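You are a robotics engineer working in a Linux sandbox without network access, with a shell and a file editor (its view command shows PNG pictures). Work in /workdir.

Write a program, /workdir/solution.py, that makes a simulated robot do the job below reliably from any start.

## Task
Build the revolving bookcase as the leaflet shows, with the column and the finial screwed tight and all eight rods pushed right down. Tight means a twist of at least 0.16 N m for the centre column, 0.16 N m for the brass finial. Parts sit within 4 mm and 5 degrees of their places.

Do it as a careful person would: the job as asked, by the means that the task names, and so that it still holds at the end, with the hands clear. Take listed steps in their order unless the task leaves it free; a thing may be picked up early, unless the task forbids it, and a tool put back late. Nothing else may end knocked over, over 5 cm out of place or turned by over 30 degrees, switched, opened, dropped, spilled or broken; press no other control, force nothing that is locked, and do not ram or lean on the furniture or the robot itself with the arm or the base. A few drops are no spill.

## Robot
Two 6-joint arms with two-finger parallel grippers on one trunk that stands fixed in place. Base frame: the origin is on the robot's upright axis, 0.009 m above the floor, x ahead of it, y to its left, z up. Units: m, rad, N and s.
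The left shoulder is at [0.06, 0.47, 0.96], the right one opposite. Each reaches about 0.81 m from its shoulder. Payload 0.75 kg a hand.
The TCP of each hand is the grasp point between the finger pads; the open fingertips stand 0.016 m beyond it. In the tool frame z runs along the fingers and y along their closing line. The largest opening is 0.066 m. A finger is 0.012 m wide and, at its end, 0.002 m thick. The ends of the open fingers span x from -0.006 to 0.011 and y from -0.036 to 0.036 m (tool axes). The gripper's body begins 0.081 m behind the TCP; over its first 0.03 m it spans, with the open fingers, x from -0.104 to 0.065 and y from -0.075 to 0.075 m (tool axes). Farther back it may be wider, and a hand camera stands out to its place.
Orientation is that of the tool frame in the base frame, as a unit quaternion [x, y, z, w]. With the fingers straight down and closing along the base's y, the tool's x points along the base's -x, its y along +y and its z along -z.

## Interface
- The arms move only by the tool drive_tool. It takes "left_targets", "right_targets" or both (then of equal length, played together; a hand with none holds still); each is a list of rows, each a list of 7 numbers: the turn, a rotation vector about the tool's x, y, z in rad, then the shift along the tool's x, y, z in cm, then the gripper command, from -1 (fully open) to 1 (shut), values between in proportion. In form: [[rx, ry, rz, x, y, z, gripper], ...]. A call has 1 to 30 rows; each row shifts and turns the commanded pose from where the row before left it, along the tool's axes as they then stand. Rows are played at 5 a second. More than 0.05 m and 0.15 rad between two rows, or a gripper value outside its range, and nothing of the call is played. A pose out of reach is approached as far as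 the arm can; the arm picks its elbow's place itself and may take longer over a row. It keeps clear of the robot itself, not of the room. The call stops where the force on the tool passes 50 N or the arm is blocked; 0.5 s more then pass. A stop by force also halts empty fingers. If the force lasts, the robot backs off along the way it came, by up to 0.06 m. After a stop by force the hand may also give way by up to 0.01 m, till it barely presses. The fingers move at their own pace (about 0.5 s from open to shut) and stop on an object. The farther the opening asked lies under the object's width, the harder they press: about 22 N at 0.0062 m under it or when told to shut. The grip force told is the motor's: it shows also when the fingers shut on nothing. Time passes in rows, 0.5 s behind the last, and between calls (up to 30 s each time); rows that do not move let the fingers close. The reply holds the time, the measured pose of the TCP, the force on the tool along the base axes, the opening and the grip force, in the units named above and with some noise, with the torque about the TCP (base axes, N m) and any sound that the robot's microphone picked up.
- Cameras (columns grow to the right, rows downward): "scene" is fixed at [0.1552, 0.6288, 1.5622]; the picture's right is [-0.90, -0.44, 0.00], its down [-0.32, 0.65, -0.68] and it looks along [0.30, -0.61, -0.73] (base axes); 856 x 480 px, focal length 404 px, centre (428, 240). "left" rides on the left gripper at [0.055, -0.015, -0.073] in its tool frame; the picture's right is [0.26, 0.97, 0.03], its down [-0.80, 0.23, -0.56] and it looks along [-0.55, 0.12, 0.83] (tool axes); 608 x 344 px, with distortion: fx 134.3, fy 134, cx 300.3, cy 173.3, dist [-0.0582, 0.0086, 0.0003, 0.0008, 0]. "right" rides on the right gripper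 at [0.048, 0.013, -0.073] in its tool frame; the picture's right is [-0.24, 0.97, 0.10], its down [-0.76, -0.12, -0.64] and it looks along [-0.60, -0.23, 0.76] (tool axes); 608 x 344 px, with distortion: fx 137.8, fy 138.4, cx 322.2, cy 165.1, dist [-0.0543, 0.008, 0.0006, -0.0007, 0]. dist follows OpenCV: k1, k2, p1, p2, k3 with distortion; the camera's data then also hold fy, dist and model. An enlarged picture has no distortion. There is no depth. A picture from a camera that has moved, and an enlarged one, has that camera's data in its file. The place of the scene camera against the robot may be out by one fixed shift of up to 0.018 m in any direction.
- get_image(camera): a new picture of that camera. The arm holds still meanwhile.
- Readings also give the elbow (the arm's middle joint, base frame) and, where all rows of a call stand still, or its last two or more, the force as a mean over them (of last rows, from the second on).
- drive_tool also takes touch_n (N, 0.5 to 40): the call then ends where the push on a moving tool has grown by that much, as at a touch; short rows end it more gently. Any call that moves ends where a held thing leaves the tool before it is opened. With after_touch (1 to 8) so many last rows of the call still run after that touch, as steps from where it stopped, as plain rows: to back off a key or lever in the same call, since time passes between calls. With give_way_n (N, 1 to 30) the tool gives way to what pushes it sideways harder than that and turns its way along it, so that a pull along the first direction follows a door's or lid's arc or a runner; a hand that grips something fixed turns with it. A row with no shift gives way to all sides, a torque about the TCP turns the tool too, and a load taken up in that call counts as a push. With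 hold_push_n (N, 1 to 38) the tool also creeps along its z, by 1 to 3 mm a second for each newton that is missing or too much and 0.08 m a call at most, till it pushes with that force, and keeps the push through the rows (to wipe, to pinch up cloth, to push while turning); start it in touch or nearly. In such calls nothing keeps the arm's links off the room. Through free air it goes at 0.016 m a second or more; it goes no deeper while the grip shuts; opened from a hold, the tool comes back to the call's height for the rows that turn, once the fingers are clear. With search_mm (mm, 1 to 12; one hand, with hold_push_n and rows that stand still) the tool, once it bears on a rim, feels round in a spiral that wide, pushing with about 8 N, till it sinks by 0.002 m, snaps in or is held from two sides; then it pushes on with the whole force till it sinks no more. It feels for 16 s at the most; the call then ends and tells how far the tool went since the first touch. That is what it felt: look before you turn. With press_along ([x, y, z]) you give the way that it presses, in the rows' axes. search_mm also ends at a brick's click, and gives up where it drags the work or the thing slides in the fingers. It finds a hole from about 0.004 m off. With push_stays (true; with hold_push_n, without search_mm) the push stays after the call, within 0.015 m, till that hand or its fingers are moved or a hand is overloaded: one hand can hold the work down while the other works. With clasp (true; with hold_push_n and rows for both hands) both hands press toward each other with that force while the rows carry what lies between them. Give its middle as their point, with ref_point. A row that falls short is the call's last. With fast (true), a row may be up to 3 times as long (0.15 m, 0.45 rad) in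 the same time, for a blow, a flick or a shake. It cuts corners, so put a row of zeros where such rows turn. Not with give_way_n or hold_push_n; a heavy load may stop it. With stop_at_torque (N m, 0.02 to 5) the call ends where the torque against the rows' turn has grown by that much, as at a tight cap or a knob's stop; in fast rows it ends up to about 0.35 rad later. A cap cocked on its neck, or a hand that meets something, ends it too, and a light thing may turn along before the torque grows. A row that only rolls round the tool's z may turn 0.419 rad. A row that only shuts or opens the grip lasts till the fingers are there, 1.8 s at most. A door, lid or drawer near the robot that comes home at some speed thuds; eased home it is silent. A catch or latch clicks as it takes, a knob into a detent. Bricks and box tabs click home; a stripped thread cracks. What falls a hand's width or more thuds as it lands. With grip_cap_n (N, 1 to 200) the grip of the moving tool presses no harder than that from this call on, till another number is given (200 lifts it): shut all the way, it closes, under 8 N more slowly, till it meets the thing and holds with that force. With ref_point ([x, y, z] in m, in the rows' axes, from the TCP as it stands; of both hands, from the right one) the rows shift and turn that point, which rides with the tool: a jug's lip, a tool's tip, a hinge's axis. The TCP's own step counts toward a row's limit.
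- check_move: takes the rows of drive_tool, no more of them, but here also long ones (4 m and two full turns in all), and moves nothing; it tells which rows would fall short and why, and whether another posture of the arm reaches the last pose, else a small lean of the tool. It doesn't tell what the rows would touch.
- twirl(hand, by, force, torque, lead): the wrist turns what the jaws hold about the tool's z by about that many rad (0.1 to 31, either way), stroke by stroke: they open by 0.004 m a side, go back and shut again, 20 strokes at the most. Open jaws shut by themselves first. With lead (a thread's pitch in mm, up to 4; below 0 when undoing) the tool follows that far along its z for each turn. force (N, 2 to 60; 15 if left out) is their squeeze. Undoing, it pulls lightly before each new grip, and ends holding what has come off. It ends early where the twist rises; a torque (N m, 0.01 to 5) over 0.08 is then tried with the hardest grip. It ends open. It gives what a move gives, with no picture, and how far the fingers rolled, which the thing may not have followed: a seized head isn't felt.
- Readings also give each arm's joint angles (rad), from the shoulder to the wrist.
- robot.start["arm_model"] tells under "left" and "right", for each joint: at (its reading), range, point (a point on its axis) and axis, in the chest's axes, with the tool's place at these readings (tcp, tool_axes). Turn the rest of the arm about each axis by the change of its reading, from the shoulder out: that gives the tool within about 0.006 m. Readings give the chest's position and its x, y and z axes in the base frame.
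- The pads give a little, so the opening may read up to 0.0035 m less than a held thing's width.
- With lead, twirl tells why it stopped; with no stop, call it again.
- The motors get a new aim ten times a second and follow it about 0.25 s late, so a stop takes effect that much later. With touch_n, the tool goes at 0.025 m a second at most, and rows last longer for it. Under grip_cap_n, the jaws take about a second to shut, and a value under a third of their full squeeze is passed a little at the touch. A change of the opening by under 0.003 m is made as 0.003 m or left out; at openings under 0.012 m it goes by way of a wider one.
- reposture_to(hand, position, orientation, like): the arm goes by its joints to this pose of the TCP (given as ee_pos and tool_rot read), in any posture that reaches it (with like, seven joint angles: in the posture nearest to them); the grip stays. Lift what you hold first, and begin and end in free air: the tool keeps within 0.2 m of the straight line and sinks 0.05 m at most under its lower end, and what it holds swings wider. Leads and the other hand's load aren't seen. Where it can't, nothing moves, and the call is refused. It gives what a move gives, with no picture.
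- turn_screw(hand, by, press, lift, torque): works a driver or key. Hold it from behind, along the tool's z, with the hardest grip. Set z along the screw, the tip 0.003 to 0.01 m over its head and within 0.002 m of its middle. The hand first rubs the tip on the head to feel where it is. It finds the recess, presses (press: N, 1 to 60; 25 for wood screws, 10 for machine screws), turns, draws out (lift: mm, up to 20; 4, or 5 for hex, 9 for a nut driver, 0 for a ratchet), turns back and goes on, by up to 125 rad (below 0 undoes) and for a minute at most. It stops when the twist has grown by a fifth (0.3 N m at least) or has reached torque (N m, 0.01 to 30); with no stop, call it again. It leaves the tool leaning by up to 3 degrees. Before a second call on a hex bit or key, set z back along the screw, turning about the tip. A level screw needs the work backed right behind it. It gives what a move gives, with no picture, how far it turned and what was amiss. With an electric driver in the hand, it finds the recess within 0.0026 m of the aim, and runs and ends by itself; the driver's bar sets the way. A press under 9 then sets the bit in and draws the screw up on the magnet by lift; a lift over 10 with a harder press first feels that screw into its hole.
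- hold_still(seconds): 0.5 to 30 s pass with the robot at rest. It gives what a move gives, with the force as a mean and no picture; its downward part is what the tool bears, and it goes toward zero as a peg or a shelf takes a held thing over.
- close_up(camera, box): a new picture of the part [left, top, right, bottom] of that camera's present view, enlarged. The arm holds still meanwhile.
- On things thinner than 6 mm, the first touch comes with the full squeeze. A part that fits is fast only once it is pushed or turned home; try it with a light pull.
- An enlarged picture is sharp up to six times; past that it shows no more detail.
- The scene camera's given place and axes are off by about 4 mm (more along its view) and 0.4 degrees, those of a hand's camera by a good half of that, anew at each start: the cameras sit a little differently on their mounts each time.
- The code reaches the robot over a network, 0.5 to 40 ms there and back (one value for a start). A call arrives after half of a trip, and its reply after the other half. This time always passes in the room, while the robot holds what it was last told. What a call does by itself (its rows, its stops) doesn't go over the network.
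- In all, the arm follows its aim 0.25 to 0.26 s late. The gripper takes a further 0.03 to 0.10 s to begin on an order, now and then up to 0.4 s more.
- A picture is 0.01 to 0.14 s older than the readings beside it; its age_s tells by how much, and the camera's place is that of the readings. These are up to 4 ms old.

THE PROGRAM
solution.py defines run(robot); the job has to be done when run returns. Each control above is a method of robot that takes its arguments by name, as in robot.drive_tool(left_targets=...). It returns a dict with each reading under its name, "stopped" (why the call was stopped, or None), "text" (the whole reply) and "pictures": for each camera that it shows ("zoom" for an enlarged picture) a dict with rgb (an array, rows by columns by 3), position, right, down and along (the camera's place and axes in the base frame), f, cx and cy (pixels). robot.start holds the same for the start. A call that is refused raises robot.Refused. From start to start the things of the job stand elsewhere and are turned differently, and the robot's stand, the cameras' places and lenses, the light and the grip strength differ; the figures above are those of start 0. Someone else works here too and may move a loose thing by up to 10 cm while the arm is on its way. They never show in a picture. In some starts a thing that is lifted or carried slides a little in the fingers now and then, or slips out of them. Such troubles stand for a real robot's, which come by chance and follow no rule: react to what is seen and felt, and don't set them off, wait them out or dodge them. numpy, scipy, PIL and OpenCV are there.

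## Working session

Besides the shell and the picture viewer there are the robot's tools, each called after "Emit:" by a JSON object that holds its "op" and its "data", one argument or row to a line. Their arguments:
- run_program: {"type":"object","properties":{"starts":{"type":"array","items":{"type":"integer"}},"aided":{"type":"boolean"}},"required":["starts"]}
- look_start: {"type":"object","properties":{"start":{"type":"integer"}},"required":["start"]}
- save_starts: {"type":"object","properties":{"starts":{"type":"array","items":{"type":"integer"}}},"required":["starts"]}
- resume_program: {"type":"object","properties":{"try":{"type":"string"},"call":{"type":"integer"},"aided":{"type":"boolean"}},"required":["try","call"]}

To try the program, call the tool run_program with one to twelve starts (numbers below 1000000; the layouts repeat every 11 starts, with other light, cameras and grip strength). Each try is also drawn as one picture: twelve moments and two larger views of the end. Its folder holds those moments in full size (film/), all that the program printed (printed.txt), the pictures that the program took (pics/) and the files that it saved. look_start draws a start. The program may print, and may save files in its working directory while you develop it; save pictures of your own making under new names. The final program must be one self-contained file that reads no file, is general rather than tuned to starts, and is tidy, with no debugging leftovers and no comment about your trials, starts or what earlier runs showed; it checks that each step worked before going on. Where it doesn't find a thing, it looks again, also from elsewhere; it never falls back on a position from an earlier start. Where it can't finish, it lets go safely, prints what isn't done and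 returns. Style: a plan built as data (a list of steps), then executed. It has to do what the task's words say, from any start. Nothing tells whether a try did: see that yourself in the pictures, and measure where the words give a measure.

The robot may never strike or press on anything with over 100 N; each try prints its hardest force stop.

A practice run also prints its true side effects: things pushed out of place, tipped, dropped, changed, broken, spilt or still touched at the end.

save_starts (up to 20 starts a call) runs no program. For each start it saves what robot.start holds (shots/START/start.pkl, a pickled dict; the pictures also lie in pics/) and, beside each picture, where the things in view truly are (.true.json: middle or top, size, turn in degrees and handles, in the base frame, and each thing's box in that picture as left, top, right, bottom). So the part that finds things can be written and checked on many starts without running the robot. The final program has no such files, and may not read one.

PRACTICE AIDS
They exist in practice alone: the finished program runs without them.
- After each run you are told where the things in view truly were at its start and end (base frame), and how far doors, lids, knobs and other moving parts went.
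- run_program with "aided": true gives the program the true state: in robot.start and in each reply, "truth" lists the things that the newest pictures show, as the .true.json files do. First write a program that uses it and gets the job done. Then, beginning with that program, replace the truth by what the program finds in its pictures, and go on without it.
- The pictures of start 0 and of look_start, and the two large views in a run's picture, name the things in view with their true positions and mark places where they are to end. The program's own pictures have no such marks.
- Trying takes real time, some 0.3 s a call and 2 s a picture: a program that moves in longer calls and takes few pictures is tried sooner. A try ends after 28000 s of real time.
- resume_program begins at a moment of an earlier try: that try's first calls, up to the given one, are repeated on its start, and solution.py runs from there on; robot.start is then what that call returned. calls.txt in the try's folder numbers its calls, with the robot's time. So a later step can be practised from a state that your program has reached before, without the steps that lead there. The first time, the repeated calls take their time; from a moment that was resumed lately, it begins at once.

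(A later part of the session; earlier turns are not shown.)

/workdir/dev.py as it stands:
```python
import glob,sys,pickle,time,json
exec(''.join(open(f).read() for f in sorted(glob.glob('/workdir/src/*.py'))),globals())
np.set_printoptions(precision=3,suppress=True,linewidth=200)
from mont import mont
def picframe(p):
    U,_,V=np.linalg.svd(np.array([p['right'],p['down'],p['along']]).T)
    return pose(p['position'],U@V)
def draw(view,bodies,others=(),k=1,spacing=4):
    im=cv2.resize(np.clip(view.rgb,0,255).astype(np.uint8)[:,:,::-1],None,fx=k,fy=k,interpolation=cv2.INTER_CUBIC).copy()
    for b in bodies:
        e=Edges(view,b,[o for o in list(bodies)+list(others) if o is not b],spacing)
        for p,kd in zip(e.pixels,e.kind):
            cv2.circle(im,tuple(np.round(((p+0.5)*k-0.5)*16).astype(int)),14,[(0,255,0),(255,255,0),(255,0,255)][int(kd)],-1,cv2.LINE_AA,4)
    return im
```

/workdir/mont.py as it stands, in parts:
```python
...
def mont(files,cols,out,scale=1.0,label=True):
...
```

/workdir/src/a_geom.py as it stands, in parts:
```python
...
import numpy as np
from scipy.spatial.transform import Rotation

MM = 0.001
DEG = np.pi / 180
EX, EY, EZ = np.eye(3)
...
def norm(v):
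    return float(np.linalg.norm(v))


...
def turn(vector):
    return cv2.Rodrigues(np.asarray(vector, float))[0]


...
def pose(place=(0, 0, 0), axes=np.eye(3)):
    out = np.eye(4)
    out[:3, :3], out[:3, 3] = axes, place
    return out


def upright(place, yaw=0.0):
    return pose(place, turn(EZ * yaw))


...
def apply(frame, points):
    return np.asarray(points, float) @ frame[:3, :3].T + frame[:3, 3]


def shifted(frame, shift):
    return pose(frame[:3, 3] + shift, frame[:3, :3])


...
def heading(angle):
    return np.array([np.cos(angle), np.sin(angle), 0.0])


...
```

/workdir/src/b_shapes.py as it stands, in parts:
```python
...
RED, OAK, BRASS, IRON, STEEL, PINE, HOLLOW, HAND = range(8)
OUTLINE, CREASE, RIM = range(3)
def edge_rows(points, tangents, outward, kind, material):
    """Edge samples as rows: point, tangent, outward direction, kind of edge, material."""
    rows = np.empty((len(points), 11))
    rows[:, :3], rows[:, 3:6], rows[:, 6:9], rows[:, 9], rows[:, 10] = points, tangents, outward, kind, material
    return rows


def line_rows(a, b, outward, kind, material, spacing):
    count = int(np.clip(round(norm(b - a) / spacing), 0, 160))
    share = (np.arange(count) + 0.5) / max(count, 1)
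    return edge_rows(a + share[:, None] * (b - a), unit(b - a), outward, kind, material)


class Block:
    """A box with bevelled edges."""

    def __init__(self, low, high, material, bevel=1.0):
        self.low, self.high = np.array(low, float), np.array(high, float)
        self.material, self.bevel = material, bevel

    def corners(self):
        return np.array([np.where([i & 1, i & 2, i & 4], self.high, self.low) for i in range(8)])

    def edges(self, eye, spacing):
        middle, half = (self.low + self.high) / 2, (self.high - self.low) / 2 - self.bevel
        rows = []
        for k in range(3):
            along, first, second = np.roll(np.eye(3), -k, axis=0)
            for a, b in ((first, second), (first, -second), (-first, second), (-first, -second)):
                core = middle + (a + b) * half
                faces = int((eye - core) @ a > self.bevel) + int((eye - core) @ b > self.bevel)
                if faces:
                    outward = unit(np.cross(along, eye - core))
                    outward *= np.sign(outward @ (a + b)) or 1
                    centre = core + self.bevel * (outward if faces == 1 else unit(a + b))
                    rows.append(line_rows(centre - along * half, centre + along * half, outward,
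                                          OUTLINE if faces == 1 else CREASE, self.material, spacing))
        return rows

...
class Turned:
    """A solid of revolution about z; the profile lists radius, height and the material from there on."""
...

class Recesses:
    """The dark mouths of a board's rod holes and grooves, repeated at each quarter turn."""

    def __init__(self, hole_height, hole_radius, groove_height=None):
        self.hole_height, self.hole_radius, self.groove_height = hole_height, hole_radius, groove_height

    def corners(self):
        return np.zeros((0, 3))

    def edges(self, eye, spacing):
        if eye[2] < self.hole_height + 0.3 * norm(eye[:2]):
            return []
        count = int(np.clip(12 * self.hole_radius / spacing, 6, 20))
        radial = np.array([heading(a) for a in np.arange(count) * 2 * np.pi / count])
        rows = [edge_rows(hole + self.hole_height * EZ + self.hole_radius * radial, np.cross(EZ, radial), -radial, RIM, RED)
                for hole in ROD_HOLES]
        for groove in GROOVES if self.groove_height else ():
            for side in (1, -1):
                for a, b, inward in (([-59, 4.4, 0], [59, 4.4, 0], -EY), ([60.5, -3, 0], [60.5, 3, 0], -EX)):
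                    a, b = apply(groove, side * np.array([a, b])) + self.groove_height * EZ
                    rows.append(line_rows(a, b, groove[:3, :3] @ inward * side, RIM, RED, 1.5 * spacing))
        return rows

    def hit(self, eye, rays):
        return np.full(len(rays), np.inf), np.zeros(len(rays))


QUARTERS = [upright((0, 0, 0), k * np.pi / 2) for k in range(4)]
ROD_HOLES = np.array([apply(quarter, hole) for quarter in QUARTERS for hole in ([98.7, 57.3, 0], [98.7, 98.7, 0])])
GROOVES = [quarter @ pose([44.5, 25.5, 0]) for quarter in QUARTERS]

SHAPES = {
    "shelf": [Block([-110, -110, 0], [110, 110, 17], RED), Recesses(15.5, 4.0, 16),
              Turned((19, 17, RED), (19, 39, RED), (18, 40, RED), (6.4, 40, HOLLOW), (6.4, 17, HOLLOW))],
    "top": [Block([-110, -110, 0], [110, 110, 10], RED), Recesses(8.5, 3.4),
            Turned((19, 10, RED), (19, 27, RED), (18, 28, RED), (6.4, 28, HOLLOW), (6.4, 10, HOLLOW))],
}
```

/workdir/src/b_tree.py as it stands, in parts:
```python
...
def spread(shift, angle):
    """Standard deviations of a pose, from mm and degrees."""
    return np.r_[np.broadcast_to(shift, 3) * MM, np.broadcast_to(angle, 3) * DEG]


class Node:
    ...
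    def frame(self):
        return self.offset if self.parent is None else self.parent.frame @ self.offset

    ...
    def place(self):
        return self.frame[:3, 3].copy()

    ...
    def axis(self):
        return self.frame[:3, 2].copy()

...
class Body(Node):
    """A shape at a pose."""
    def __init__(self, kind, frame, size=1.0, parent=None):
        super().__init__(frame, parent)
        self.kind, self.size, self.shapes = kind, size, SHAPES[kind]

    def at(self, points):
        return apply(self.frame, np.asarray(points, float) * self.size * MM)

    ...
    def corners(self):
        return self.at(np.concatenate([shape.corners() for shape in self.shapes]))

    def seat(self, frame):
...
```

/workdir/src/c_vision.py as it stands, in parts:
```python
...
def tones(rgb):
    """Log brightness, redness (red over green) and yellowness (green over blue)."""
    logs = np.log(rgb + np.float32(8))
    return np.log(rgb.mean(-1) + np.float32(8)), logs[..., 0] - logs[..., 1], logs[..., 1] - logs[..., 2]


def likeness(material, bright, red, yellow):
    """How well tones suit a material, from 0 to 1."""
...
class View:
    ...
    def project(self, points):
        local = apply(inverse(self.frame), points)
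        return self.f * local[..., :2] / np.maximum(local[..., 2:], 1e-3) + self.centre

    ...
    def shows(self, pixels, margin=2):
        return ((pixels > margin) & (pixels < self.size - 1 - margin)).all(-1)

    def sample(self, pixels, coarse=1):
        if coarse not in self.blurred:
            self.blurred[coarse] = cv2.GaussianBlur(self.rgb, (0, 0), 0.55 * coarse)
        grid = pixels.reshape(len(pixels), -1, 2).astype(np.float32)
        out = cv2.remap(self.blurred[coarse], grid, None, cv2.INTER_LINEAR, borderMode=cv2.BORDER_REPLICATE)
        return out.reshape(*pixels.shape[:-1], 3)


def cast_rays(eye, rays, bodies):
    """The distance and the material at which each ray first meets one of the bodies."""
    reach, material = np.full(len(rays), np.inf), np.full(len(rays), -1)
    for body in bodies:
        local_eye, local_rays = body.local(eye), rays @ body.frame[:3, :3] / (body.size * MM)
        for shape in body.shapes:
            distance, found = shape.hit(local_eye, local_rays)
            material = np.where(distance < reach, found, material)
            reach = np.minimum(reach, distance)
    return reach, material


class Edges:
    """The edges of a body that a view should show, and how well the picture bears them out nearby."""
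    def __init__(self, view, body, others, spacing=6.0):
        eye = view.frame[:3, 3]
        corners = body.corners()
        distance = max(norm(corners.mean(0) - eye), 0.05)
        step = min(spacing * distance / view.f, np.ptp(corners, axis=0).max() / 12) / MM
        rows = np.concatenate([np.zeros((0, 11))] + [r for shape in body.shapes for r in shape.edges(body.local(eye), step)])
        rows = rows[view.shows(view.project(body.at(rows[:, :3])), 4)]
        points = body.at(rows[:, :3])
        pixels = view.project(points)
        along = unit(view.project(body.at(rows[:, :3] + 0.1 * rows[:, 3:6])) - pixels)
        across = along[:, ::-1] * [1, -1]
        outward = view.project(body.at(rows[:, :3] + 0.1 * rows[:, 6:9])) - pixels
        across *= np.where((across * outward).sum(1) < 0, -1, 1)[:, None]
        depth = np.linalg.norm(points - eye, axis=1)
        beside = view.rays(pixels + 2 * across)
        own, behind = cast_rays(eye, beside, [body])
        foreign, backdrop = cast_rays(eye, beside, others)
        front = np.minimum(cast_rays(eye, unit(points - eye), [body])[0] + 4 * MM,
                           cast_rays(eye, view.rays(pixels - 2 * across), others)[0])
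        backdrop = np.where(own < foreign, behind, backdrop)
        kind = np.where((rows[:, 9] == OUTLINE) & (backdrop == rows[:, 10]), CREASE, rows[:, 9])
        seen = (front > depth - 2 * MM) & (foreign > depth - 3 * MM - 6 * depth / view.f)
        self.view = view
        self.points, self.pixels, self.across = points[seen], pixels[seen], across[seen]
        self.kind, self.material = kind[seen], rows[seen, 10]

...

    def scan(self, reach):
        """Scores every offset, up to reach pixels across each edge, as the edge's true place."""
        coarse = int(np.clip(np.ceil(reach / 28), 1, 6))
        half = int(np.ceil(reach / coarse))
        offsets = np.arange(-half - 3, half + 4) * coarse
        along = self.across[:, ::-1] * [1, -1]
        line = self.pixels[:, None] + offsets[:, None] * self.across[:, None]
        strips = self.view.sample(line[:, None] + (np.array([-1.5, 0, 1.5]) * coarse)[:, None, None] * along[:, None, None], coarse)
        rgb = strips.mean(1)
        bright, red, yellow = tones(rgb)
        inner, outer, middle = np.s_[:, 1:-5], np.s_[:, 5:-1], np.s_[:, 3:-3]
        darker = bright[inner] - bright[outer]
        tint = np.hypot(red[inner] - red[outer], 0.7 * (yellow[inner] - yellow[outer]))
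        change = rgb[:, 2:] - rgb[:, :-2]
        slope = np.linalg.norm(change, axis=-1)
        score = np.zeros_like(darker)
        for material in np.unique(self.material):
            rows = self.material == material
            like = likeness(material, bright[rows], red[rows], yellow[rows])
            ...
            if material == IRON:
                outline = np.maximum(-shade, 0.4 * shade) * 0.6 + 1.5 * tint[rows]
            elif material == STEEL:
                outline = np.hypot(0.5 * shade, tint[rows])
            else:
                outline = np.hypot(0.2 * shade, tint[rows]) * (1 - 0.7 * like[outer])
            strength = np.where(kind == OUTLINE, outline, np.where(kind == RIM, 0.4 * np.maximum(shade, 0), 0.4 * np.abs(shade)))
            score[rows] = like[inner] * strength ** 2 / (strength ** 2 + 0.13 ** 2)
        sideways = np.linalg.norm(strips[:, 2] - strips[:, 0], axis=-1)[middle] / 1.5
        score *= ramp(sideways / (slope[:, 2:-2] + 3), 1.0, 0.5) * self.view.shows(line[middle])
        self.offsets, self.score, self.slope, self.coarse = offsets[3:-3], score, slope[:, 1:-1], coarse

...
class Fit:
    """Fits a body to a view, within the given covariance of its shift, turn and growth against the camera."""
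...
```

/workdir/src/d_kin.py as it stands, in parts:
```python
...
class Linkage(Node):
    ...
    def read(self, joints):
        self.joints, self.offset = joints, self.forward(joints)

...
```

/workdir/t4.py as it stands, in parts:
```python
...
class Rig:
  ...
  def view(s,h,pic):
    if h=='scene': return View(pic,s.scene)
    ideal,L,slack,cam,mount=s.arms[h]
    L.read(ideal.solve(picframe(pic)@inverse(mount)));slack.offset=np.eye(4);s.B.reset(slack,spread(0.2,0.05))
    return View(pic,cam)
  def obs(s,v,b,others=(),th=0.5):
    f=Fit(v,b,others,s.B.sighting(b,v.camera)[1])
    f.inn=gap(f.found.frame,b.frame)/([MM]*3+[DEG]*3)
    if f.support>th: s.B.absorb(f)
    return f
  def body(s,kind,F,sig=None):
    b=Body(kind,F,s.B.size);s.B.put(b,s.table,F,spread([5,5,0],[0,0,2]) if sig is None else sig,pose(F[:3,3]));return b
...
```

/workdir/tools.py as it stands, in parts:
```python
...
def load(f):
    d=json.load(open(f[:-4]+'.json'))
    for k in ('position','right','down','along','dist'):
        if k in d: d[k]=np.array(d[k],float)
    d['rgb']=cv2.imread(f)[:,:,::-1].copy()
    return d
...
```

View /workdir/v/a.png

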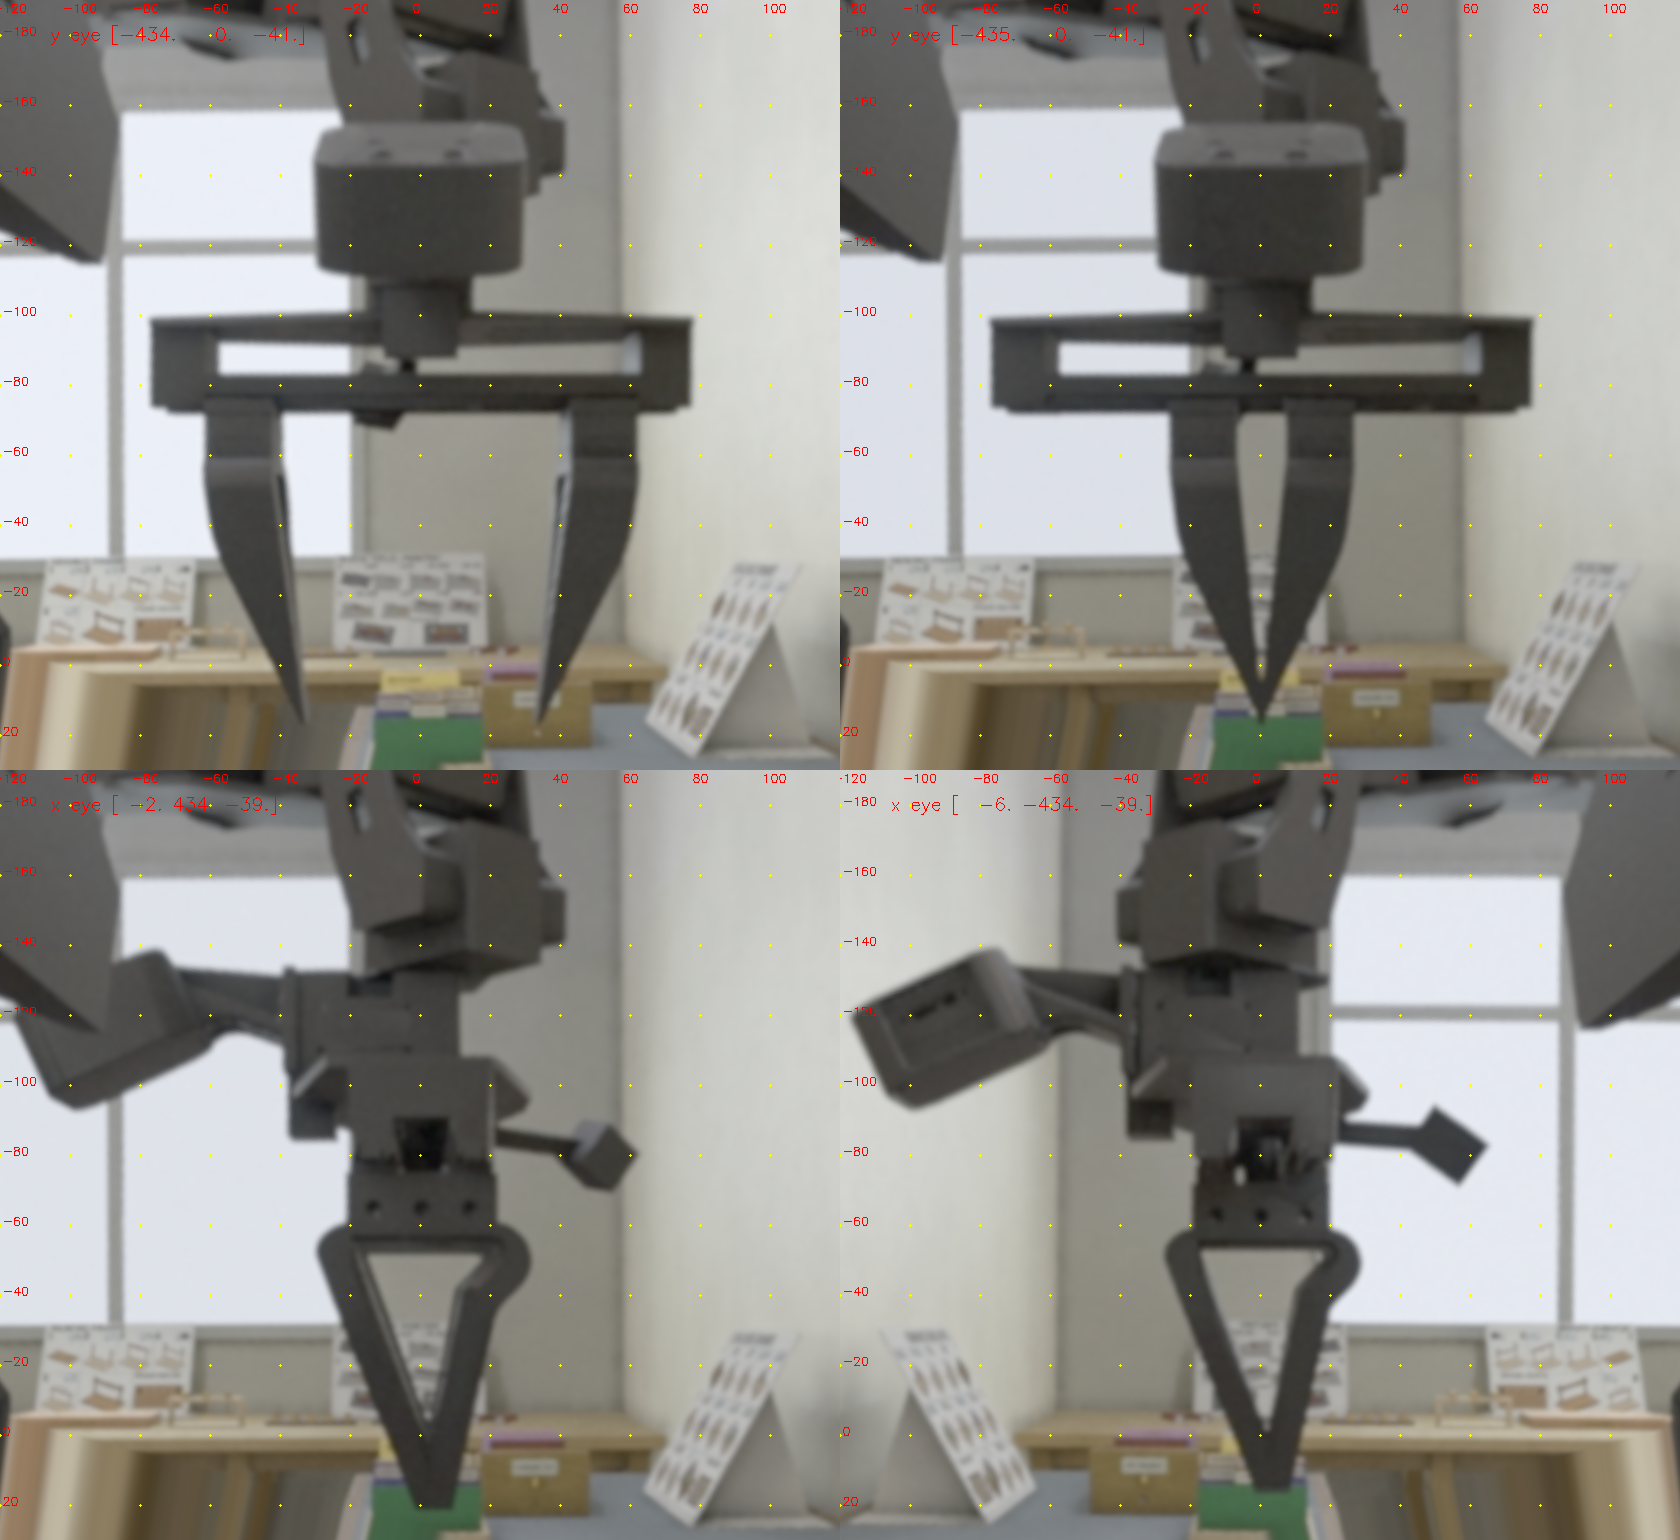

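```bash
cd /workdir
python3 - <<'E'
import re
s=open('src/b_shapes.py').read()
s=s.replace('''    def edges(self, eye, spacing):
        middle, half = (self.low + self.high) / 2, (self.high - self.low) / 2 - self.bevel
''','''    def skin(self):
        ticks = [np.linspace(a, b, 2 + int((b - a) / 24)) for a, b in zip(self.low, self.high)]
        return np.stack(np.meshgrid(*ticks), -1).reshape(-1, 3)

    def distance(self, points):
        return outside(np.maximum(self.low - points, points - self.high))

    def edges(self, eye, spacing):
        middle, half = (self.low + self.high) / 2, (self.high - self.low) / 2 - self.bevel
''')
s=s.replace('''class Block:
''','''def outside(excess):
    """Signed distance from a box, given by how much a point exceeds it along each axis."""
    return np.linalg.norm(np.maximum(excess, 0), axis=-1) + np.minimum(excess.max(-1), 0)


class Block:
''')
s=s.replace('''    def edges(self, eye, spacing):
        away, facing''','''    def skin(self):
        heights = np.linspace(self.z.min(), self.z.max(), 2 + int(np.ptp(self.z) / 15))[1:-1]
        return np.concatenate([self.corners(), heights[:, None] * EZ])

    def distance(self, points):
        flat = np.c_[np.hypot(points[:, 0], points[:, 1]), points[:, 2]][:, None]
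        start, run = np.c_[self.r, self.z][:-1], np.c_[np.diff(self.r), np.diff(self.z)]
        share = np.clip(((flat - start) * run).sum(-1) / (run * run).sum(-1), 0, 1)
        nearest = np.linalg.norm(flat - start - share[..., None] * run, axis=-1).min(1)
        solid = self.material != HOLLOW
        return np.where(flat[:, 0, 0] < np.interp(points[:, 2], self.z[solid], self.r[solid], 0, 0), -nearest, nearest)

    def edges(self, eye, spacing):
        away, facing''')
s=s[:s.index('class Recesses:')]+'''class Recesses:
    """The dark mouths of a board's rod holes and grooves, repeated at each quarter turn."""

    def __init__(self, hole_height, hole_radius, groove_height=None):
        self.hole_height, self.hole_radius, self.groove_height = hole_height, hole_radius, groove_height

    def edges(self, eye, spacing):
        if eye[2] < self.hole_height + 0.3 * norm(eye[:2]):
            return []
        count = int(np.clip(12 * self.hole_radius / spacing, 6, 20))
        radial = np.array([heading(a) for a in np.arange(count) * 2 * np.pi / count])
        mouth = self.hole_height * EZ + self.hole_radius * radial
        rows = [edge_rows(hole + mouth, np.cross(EZ, radial), -radial, RIM, RED) for hole in ROD_HOLES]
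        for groove in GROOVES if self.groove_height else ():
            for side in (1, -1):
                for a, b, inward in (([-59, 4.4, 0], [59, 4.4, 0], -EY), ([60.5, -3, 0], [60.5, 3, 0], -EX)):
                    a, b = apply(groove, side * np.array([a, b])) + self.groove_height * EZ
                    rows.append(line_rows(a, b, groove[:3, :3] @ inward * side, RIM, RED, 1.5 * spacing))
        return rows


class Hull:
    """A convex piece of the robot, which only hides things."""

    def __init__(self, points):
        self.points, self.planes = np.array(points, float), ConvexHull(points).equations

    def corners(self):
        return self.points

    def hit(self, eye, rays):
        slope = rays @ self.planes[:, :3].T
        reach = -(self.planes @ np.r_[eye, 1]) / np.where(np.abs(slope) < 1e-12, 1e-12, slope)
        near, far = np.where(slope < 0, reach, 0).max(1), np.where(slope < 0, np.inf, reach).min(1)
        return np.where(near < far, near, np.inf), np.full(len(rays), HAND)


def finger(*sections):
    """A stretch of a finger from cross-sections: z, least x, greatest x, inner y, outer y."""
    return Hull([(x, y, z) for z, *span in sections for x in span[:2] for y in span[2:]])


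QUARTERS = [upright((0, 0, 0), k * np.pi / 2) for k in range(4)]
ROD_HOLES = np.array([apply(quarter, hole) for quarter in QUARTERS for hole in ([98.3, 57.1, 0], [98.3, 98.3, 0])])
GROOVES = [quarter @ pose([44.6, 25.7, 0]) for quarter in QUARTERS]
RACK_SLOTS = [pose([x, y, 6]) for x in (-69.6, 69.6) for y in (-24.2, 24.2)]
STAND_HOLES = [pose([x, y, 6]) for x in (-75, -25, 25, 75) for y in (-23, 23)]

SHAPES = {
    "foot": [Turned((0, 0, IRON), (80.5, 0, IRON), (80.5, 9.1, IRON), (54.7, 14.3, IRON), (22, 19, IRON), (22, 24, IRON),
                    (6, 24, STEEL), (6, 74, STEEL), (3.8, 75.5, STEEL), (3.8, 86, STEEL), (2.8, 87, STEEL), (0, 87, STEEL))],
    "ring": [Turned((6.4, 0, BRASS), (20, 0, BRASS), (21, 1, BRASS), (21, 9, BRASS), (20, 10, BRASS),
                    (6.4, 10, HOLLOW), (6.4, 0, HOLLOW))],
    "shelf": [Block([-110, -110, 0], [110, 110, 16.5], RED, 0.6),
              Turned((19, 16.5, RED), (19, 38.7, RED), (18, 39.7, RED), (6.3, 39.7, HOLLOW), (6.3, 16.5, HOLLOW))],
    "column": [Turned((3.9, 12, HOLLOW), (3.9, 0, RED), (17.8, 0, RED), (17.8, 15.1, RED), (13.7, 21.5, RED),
                      (15.6, 59.3, RED), (13.6, 98.3, RED), (17.7, 104.6, RED), (17.7, 129.3, RED), (5.8, 129.3, STEEL),
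                      (5.8, 155, STEEL), (3.6, 156.5, STEEL), (3.6, 167, STEEL), (2.6, 168, STEEL), (0, 168, STEEL))],
    "partition": [Block([-60.5, -4, 0], [60.5, 4, 160.5], OAK)],
    "top": [Block([-110, -110, 0], [110, 110, 10], RED, 0.6),
            Turned((18.7, 10, RED), (18.7, 26.3, RED), (17.7, 27.3, RED), (6.2, 27.3, HOLLOW), (6.2, 10, HOLLOW))],
    "rod": [Turned((0, 0, BRASS), (2.9, 0, BRASS), (2.9, 172, BRASS), (6.9, 172, BRASS), (6.9, 183, BRASS),
                   (5.5, 186, BRASS), (0, 188.2, BRASS))],
    "finial": [Turned((0, 0, BRASS), (14.8, 0, BRASS), (14.8, 11.4, BRASS), (11, 11.6, BRASS), (6, 15.9, BRASS),
                      (8.4, 22.4, BRASS), (1.5, 33, BRASS), (0, 33, BRASS))],
    "rack": [Block([-140.2, -41.8, 0], [140.2, 41.8, 30.6], PINE)],
    "stand": [Block([-100.5, -42.7, 0], [100.5, 42.7, 37.7], PINE)],
    "plinth": [Block([-400, -650, 0], [170, 650, 835], HAND)],
    "link": [Block([-36, -36, -30], [36, 36, 335], HAND)],
    "palm": [Block([-22, -76, -104], [22, 76, -71], HAND), Block([-116, -25, -140], [-30, 25, -95], HAND),
             Block([-36, -36, -200], [36, 36, -100], HAND)],
}
for side, name in ((1, "finger"), (-1, "thumb")):
    sections = np.array([(17, -3.5, 9.5, -0.7, 2), (-30, -20.5, 19.5, 4, 23), (-42, -25, 28, 5, 26),
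                         (-56, -28, 29, 6.5, 26), (-75, -20, 20, 6.5, 26)]) * [1, 1, 1, side, side]
    SHAPES[name] = [finger(*sections[:2]), finger(*sections[1:])]
MARKS = {"shelf": [Recesses(16.5, 4.4, 16.3)], "top": [Recesses(9.5, 3.3)]}
'''
open('src/b_shapes.py','w').write(s)

s=open('src/a_geom.py').read()
s=s.replace("from scipy.spatial.transform","from scipy.spatial import ConvexHull\nfrom scipy.spatial.transform")
open('src/a_geom.py','w').write(s)

s=open('src/b_tree.py').read()
s=s.replace('''        self.kind, self.size, self.shapes = kind, size, SHAPES[kind]
''','''        self.kind, self.size, self.shapes = kind, size, SHAPES[kind]
''')
s=s.replace('''        return self.at(np.concatenate([shape.corners() for shape in self.shapes]))
''','''        return self.at(CORNERS[self.kind])

    def ball(self):
        """Middle and radius of a sphere around the body."""
        low, high = CORNERS[self.kind].min(0), CORNERS[self.kind].max(0)
        return self.at((low + high) / 2), norm(high - low) / 2 * self.size * MM

    def distance(self, points):
        local = self.local(points)
        return np.min([shape.distance(local) for shape in self.shapes], axis=0) * self.size * MM
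''')
open('src/b_tree.py','w').write(s)
open('src/b_shapes.py','a').write('''CORNERS = {kind: np.concatenate([shape.corners() for shape in shapes]) for kind, shapes in SHAPES.items()}
''')

s=open('src/c_vision.py').read()
s=s.replace('''    for body in bodies:
        local_eye''','''    for body in bodies:
        middle, radius = body.ball()
        if not (np.linalg.norm(np.cross(rays, middle - eye), axis=1) < radius).any():
            continue
        local_eye''')
s=s.replace('''        rows = np.concatenate([np.zeros((0, 11))] + [r for shape in body.shapes for r in shape.edges(body.local(eye), step)])
''','''        shapes = body.shapes + MARKS.get(body.kind, [])
        rows = np.concatenate([np.zeros((0, 11))] + [row for shape in shapes for row in shape.edges(body.local(eye), step)])
''')
a=s.index("        bright, red, yellow = tones(rgb)\n        inner, outer, middle");b=s.index("        sideways = ")
s=s[:a]+'''        tone, middle = np.array(tones(rgb)), np.s_[:, 3:-3]
        score = self.contrast(tone[..., 1:-5], tone[..., 5:-1])
        slope = np.linalg.norm(rgb[:, 2:] - rgb[:, :-2], axis=-1)
'''+s[b:]
s=s.replace('''    def scan(self, reach):''','''    def contrast(self, inner, outer):
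        """Scores from 0 to 1 how well pairs of tones, in one row for each edge sample, suit the two sides of its edge."""
        score = np.zeros(inner.shape[1:], np.float32)
        for material in np.unique(self.material):
            rows = self.material == material
            within, beyond, kind = inner[:, rows], outer[:, rows], self.kind[rows, None]
            shade, redder, yellower = within - beyond
            tint = np.hypot(redder, 0.7 * yellower)
            if material == IRON:
                outline = 0.6 * np.maximum(-shade, 0.4 * shade) + 1.5 * tint
            elif material == STEEL:
                outline = np.hypot(0.5 * shade, tint)
            else:
                outline = np.hypot(0.2 * shade, tint) * (1 - 0.7 * likeness(material, *beyond))
            strength = np.where(kind == OUTLINE, outline, 0.4 * np.where(kind == RIM, np.maximum(shade, 0), np.abs(shade)))
            score[rows] = likeness(material, *within) * strength ** 2 / (strength ** 2 + 0.13 ** 2)
        return score

    def scan(self, reach):''')
s+='''

def sweep(view, body, others, reach, step):
    """Slides a body level, up to reach each way, and returns the best score and the pose that gets it."""
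    edges = Edges(view, body, [], 0.5 * body.ball()[1] * view.f / norm(body.place - view.frame[:3, 3]))
    if len(edges) < 10:
        return 0.0, body.frame
    ticks = np.arange(-reach, reach, step)
    shifts = np.stack(np.meshgrid(ticks, ticks, [0]), -1).reshape(-1, 3)
    pixels = view.project(edges.points[:, None] + shifts)
    across = max(0.7 * step * view.f / norm(body.place - view.frame[:3, 3]), 1.5) * edges.across[:, None]
    inner, outer = (np.array(tones(view.sample(pixels + side * across))) for side in (-1, 1))
    score = np.average(edges.contrast(inner, outer) * view.shows(pixels), 0, np.where(edges.kind == OUTLINE, 1, 0.1))
    middle = body.ball()[0] + shifts
    for other in others:
        score *= other.distance(middle) > 3 * MM
    return score.max(), shifted(body.frame, shifts[score.argmax()])
'''
open('src/c_vision.py','w').write(s)
E
cat > t7.py <<'E'
from dev import *
from t4 import Rig
REST={'foot':[np.eye(4)],'ring':[np.eye(4)],'finial':[np.eye(4)],
 'shelf':[upright((0,0,0),a*DEG) for a in range(0,90,10)],'top':[upright((0,0,0),a*DEG) for a in range(0,90,10)],
 'rack':[upright((0,0,0),a*DEG) for a in range(0,180,10)],'stand':[upright((0,0,0),a*DEG) for a in range(0,180,10)],
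 'column':[np.eye(4)]+[upright((0,0,0),a*DEG)@pose([-0.07,0,0.0178],turn(EY*np.pi/2)) for a in range(0,360,12)]}
STEP=dict(foot=6,ring=3,finial=3,shelf=10,top=10,rack=8,stand=8,column=6)
NAME={'bookcase foot':'foot','bearing ring':'ring','grooved shelf':'shelf','top board':'top'}
ims=[]
for s in [int(a) for a in sys.argv[1:]]:
    st,out,tr=pickle.load(open(f'runs/010_start{s}/out.pkl','rb'));r=Rig(s)
    V=[r.view('scene',o['pic']) for o in out[:4]];found=[];print('==',s)
    for kind in ('shelf','top','rack','stand','foot','column','ring','finial'):
        t=time.time();c=[]
        for v,yc in zip(V[1:],(-0.42,-0.03,0.35)):
            for x in (0.32,0.58):
              for y in (yc-0.1,yc+0.1):
                for F in REST[kind]:
                    c.append((*sweep(v,Body(kind,shifted(F,[x,y,r.table.place[2]]),r.B.size),found,0.13,STEP[kind]*MM),v))
        c.sort(key=lambda k:-k[0]);t1=time.time();res=[]
        for sc,F,v in c[:6]:
            b=Body(kind,F,r.B.size);f=Fit(v,b,found,np.diag(np.r_[spread([STEP[kind],STEP[kind],0.5],[0,0,5]),0.03 if not found else 0.015]**2));res.append((f.support,sc,f))
        print(kind,'%.1fs'%(t1-t),' | '.join('%.2f %.2f n%d %s'%(a,b,f.count,np.round(f.found.place[:2],2)) for a,b,f in res[:5]))
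        f=max(res,key=lambda k:k[0]+k[1])[2];b=r.body(kind,f.found.frame,spread([20,20,0],[0,0,5]));r.obs(f.view,b,found,0.3);found.append(b)
    ims.append(draw(V[0],found))
mont(ims,2,'v/a.png')
E
python3 t7.py 0 1 2 9
```

```text
== 0
shelf 2.0s 0.94 0.47 n362 [0.35 0.27] | 0.94 0.41 n362 [0.35 0.27] | 0.42 0.41 n415 [ 0.33 -0.34] | 0.22 0.38 n409 [ 0.29 -0.4 ] | 0.33 0.35 n369 [0.35 0.31]
top 1.5s 0.85 0.82 n290 [ 0.33 -0.35] | 0.85 0.59 n290 [ 0.33 -0.35] | 0.38 0.46 n277 [ 0.33 -0.42] | 0.85 0.37 n290 [ 0.33 -0.35] | 0.38 0.36 n278 [ 0.33 -0.42]
rack 2.1s 0.45 0.53 n119 [ 0.62 -0.53] | 0.28 0.52 n133 [ 0.56 -0.36] | 0.56 0.46 n180 [ 0.55 -0.37] | 0.36 0.39 n162 [0.64 0.18] | 0.36 0.39 n141 [0.64 0.18]
stand 2.3s 0.33 0.53 n87 [ 0.63 -0.55] | 0.35 0.38 n87 [ 0.63 -0.55] | 0.30 0.38 n129 [0.64 0.14] | 0.29 0.37 n114 [0.64 0.15] | 0.48 0.32 n87 [ 0.61 -0.51]
foot 0.3s 0.91 0.78 n133 [ 0.52 -0.11] | 0.18 0.47 n145 [ 0.66 -0.33] | 0.20 0.46 n138 [ 0.33 -0.53] | 0.11 0.36 n143 [ 0.45 -0.52] | 0.10 0.32 n123 [ 0.21 -0.21]
column 6.3s 0.93 0.70 n78 [0.46 0.05] | 0.65 0.61 n82 [0.34 0.07] | 0.27 0.51 n90 [ 0.2  -0.34] | 0.25 0.50 n84 [0.22 0.4 ] | 0.21 0.49 n83 [ 0.2  -0.05]
ring 0.8s 0.93 0.93 n55 [ 0.27 -0.02] | 0.93 0.93 n55 [ 0.27 -0.02] | 0.36 0.38 n19 [ 0.61 -0.45] | 0.37 0.34 n18 [ 0.61 -0.45] | 0.10 0.09 n54 [ 0.29 -0.19]
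finial 1.1s 0.73 0.87 n77 [ 0.3  -0.18] | 0.58 0.56 n58 [ 0.28 -0.01] | 0.27 0.47 n39 [ 0.6  -0.42] | 0.27 0.46 n39 [ 0.6  -0.42] | 0.14 0.09 n78 [ 0.3  -0.19]
== 1
shelf 1.4s 0.46 0.58 n421 [ 0.4  -0.29] | 0.46 0.57 n421 [ 0.4  -0.29] | 0.89 0.54 n490 [0.34 0.33] | 0.89 0.52 n490 [0.34 0.33] | 0.89 0.52 n490 [0.34 0.33]
top 1.2s 0.90 0.65 n290 [ 0.4  -0.29] | 0.90 0.63 n290 [ 0.4  -0.29] | 0.24 0.33 n306 [ 0.42 -0.37] | 0.20 0.31 n297 [ 0.35 -0.3 ] | 0.22 0.30 n306 [ 0.42 -0.38]
rack 1.6s 0.31 0.50 n192 [ 0.66 -0.08] | 0.29 0.45 n189 [ 0.68 -0.04] | 0.46 0.44 n201 [ 0.59 -0.16] | 0.44 0.42 n173 [ 0.59 -0.25] | 0.11 0.40 n186 [ 0.7  -0.03]
stand 1.9s 0.41 0.58 n135 [ 0.67 -0.06] | 0.36 0.52 n137 [ 0.68 -0.04] | 0.35 0.38 n177 [0.59 0.38] | 0.41 0.38 n186 [0.53 0.28] | 0.35 0.38 n177 [0.59 0.38]
foot 0.2s 0.90 0.74 n173 [0.44 0.01] | 0.35 0.54 n160 [ 0.42 -0.56] | 0.90 0.52 n173 [0.44 0.01] | 0.90 0.50 n173 [0.44 0.01] | 0.24 0.43 n186 [ 0.47 -0.56]
column 5.7s 0.47 0.70 n100 [ 0.25 -0.34] | 0.80 0.65 n85 [0.43 0.18] | 0.47 0.65 n100 [ 0.25 -0.34] | 0.85 0.61 n115 [0.43 0.18] | 0.42 0.56 n103 [ 0.26 -0.48]
ring 0.7s 0.96 0.78 n50 [0.28 0.05] | 0.28 0.40 n50 [ 0.29 -0.11] | 0.16 0.28 n29 [0.69 0.08] | 0.25 0.27 n49 [0.69 0.14] | 0.18 0.24 n33 [ 0.68 -0.14]
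finial 1.0s 0.86 0.69 n69 [ 0.29 -0.11] | 0.24 0.41 n47 [0.29 0.05] | 0.00 0.36 n8 [ 0.64 -0.01] | 0.00 0.34 n10 [ 0.65 -0.  ] | 0.28 0.28 n42 [ 0.65 -0.2 ]
== 2
shelf 1.5s 0.93 0.50 n289 [0.4  0.17] | 0.93 0.47 n358 [0.4  0.17] | 0.56 0.41 n293 [ 0.39 -0.47] | 0.93 0.40 n290 [0.4  0.17] | 0.93 0.38 n358 [0.4  0.17]
top 1.3s 0.91 0.72 n220 [ 0.39 -0.47] | 0.92 0.46 n220 [ 0.39 -0.47] | 0.91 0.38 n220 [ 0.39 -0.47] | 0.91 0.29 n220 [ 0.39 -0.47] | 0.92 0.27 n220 [ 0.39 -0.47]
rack 1.9s 0.35 0.41 n120 [ 0.58 -0.33] | 0.32 0.36 n147 [0.7  0.26] | 0.30 0.36 n123 [ 0.57 -0.41] | 0.30 0.35 n147 [0.65 0.31] | 0.30 0.35 n147 [0.65 0.31]
stand 2.0s 0.34 0.41 n120 [0.65 0.31] | 0.34 0.40 n120 [0.65 0.31] | 0.26 0.36 n79 [0.68 0.12] | 0.29 0.34 n117 [0.69 0.29] | 0.26 0.34 n97 [0.68 0.12]
foot 0.2s 0.83 0.79 n129 [ 0.54 -0.12] | 0.21 0.46 n125 [ 0.3  -0.64] | 0.23 0.43 n113 [0.27 0.11] | 0.31 0.42 n128 [0.2  0.56] | 0.28 0.42 n117 [0.28 0.16]
column 5.9s 0.91 0.73 n71 [ 0.31 -0.02] | 0.90 0.72 n71 [ 0.31 -0.02] | 0.45 0.56 n75 [ 0.3  -0.05] | 0.37 0.52 n77 [ 0.29 -0.06] | 0.35 0.43 n66 [ 0.34 -0.62]
ring 0.8s 0.84 0.71 n55 [ 0.42 -0.29] | 0.14 0.20 n55 [ 0.65 -0.4 ] | 0.16 0.20 n54 [ 0.68 -0.23] | 0.15 0.20 n55 [ 0.65 -0.4 ] | 0.20 0.14 n54 [0.69 0.09]
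finial 1.2s 0.78 0.73 n82 [ 0.35 -0.31] | 0.21 0.30 n70 [ 0.65 -0.34] | 0.24 0.25 n72 [ 0.67 -0.23] | 0.21 0.22 n82 [ 0.7  -0.39] | 0.23 0.14 n80 [0.68 0.09]
== 9
shelf 1.5s 0.61 0.62 n327 [ 0.38 -0.33] | 0.96 0.62 n357 [0.4  0.31] | 0.96 0.60 n357 [0.4  0.31] | 0.96 0.55 n358 [0.4  0.31] | 0.96 0.48 n358 [0.4  0.31]
top 1.3s 0.96 0.82 n239 [ 0.38 -0.33] | 0.96 0.45 n239 [ 0.38 -0.33] | 0.96 0.31 n239 [ 0.38 -0.33] | 0.22 0.31 n244 [ 0.38 -0.4 ] | 0.01 0.28 n117 [0.41 0.43]
rack 1.9s 0.46 0.50 n156 [ 0.57 -0.22] | 0.49 0.45 n138 [ 0.57 -0.22] | 0.22 0.38 n153 [ 0.62 -0.16] | 0.34 0.35 n147 [0.22 0.13] | 0.35 0.35 n157 [ 0.21 -0.11]
stand 2.0s 0.18 0.46 n81 [ 0.61 -0.16] | 0.26 0.41 n72 [ 0.61 -0.21] | 0.44 0.38 n135 [0.6  0.22] | 0.30 0.37 n129 [ 0.21 -0.08] | 0.26 0.36 n72 [ 0.61 -0.21]
foot 0.2s 0.87 0.75 n116 [ 0.52 -0.02] | 0.87 0.75 n116 [ 0.52 -0.02] | 0.29 0.52 n141 [ 0.46 -0.6 ] | 0.30 0.51 n142 [ 0.46 -0.6 ] | 0.14 0.39 n127 [ 0.7  -0.34]
column 6.0s 0.76 0.84 n75 [0.29 0.17] | 0.81 0.83 n91 [0.29 0.17] | 0.71 0.68 n65 [0.41 0.14] | 0.64 0.67 n80 [0.41 0.14] | 0.64 0.49 n64 [0.41 0.14]
ring 0.8s 0.92 0.92 n53 [ 0.36 -0.  ] | 0.92 0.86 n53 [ 0.36 -0.  ] | 0.15 0.36 n53 [ 0.68 -0.12] | 0.44 0.34 n14 [ 0.61 -0.19] | 0.19 0.22 n53 [ 0.32 -0.47]
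finial 1.2s 0.75 0.78 n82 [ 0.33 -0.12] | 0.59 0.54 n58 [ 0.36 -0.  ] | 0.26 0.34 n78 [ 0.68 -0.19] | 0.24 0.33 n78 [ 0.64 -0.14] | 0.27 0.25 n80 [ 0.23 -0.34]
```

View /workdir/v/a.png

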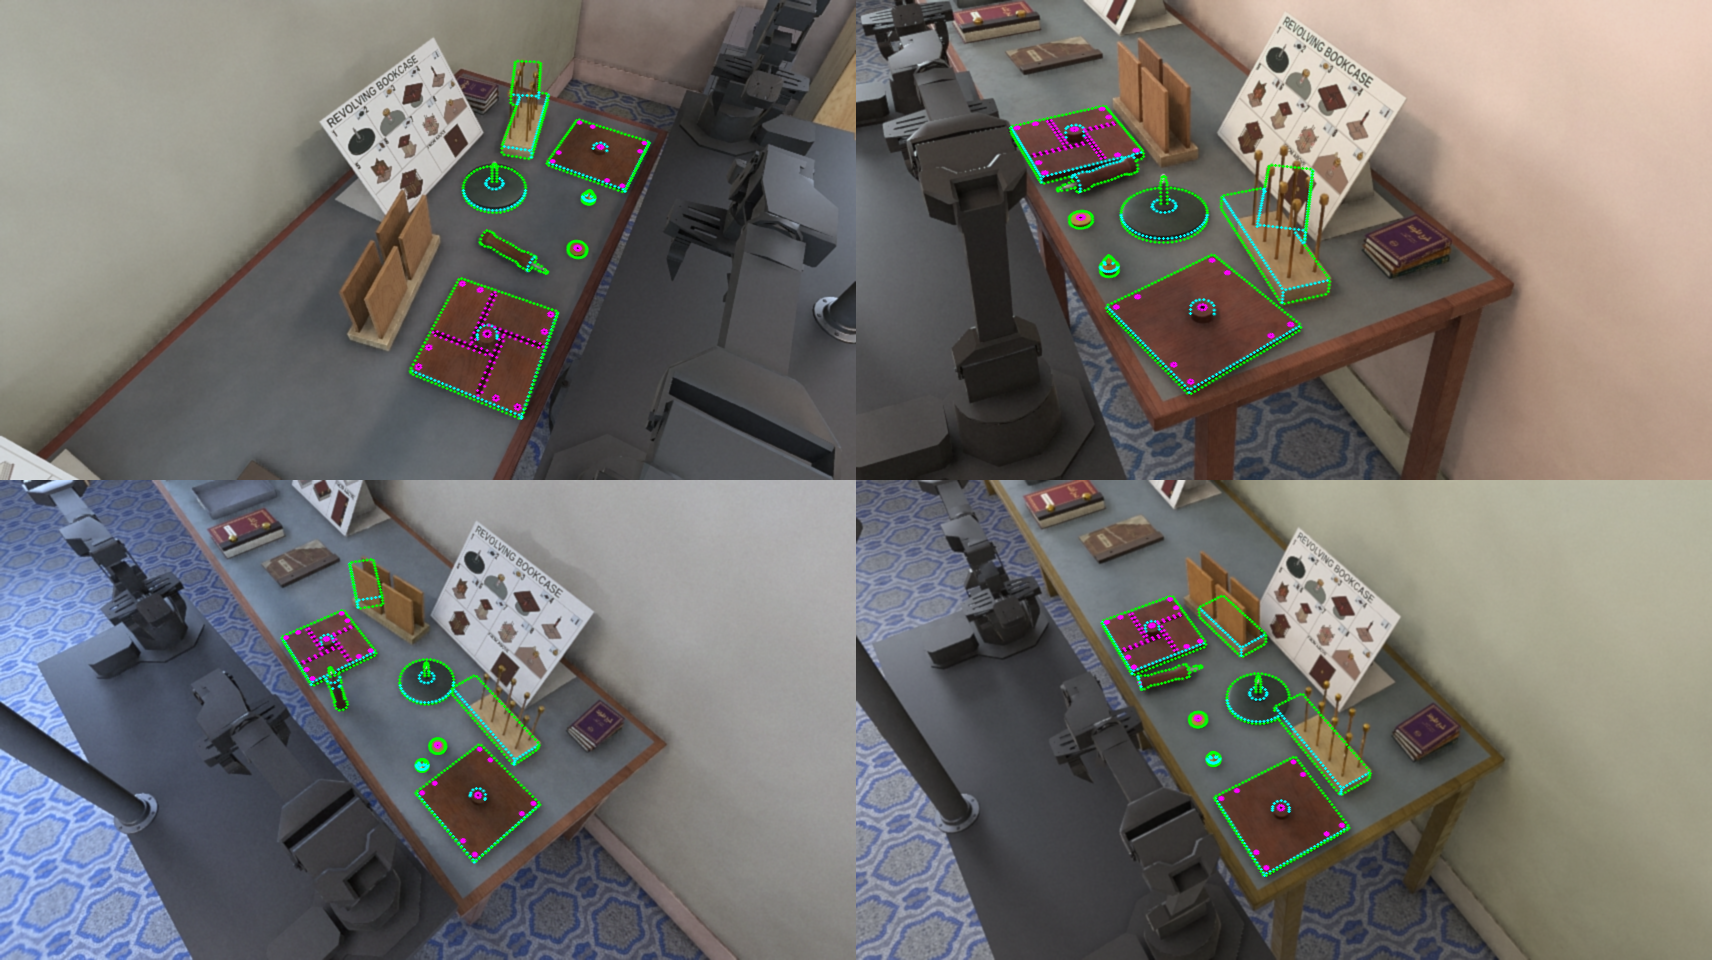

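```bash
cd /workdir && python3 - <<'E'
s=open('src/b_shapes.py').read()
s=s.replace('''class Hull:''','''class Moved:
    """A shape away from the origin."""

    def __init__(self, shape, frame):
        self.shape, self.place = shape, frame[:3, 3]

    def corners(self):
        return self.shape.corners() + self.place

    def edges(self, eye, spacing):
        return [rows + np.r_[self.place, np.zeros(8)] for rows in self.shape.edges(eye - self.place, spacing)]

    def hit(self, eye, rays):
        return self.shape.hit(eye - self.place, rays)


class Hull:''')
s=s.replace('''MARKS = ''','''SHAPES["full rack"] = SHAPES["rack"] + [Moved(SHAPES["partition"][0], slot) for slot in RACK_SLOTS]
SHAPES["full stand"] = SHAPES["stand"] + [Moved(SHAPES["rod"][0], hole) for hole in STAND_HOLES]
MARKS = ''')
open('src/b_shapes.py','w').write(s)
s=open('t7.py').read()
s=s.replace("'rack'","'full rack'").replace("'stand'","'full stand'").replace("rack=8,stand=8,column=6)","column=6,**{'full rack':10,'full stand':6})")
s=s.replace("""' | '.join('%.2f %.2f n%d %s'%(a,b,f.count,np.round(f.found.place[:2],2)) for a,b,f in res[:5]))""","""show(res),end='; ')""")
s=s.replace("ims=[]\n","""ims=[]
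def show(res):
    res=sorted(res,key=lambda k:-k[0]-k[1]);b=res[0];o=[k for k in res if norm(k[2].found.place-b[2].found.place)>0.02]
    return '%.2f/%.2f'%b[:2]+(' (%.2f/%.2f)'%o[0][:2] if o else '')
""").replace("print('==',s)","print('\\n==',s,end=' ')").replace("mont(ims,2,'v/a.png')","mont(ims,3,'v/a.png',0.7)").replace("kind,'%.1fs'%(t1-t),","kind,")
open('t7.py','w').write(s)
E
time python3 t7.py 0 1 2 3 4 5 7 8 10
```

```text
== 0 shelf 0.94/0.47 (0.42/0.41); top 0.85/0.82 (0.38/0.46); full rack 0.76/0.61 (0.31/0.40); Traceback (most recent call last):
  File "/workdir/t7.py", line 22, in <module>
    c.append((*sweep(v,Body(kind,shifted(F,[x,y,r.table.place[2]]),r.B.size),found,0.13,STEP[kind]*MM),v))
               ~~~~~^^^^^^^^^^^^^^^^^^^^^^^^^^^^^^^^^^^^^^^^^^^^^^^^^^^^^^^^^^^^^^^^^^^^^^^^^^^^^^^^^^
  File "<string>", line 733, in sweep
  File "<string>", line 386, in distance
AttributeError: 'Moved' object has no attribute 'distance'

real	0m7.188s
user	0m8.065s
sys	0m0.237s
```

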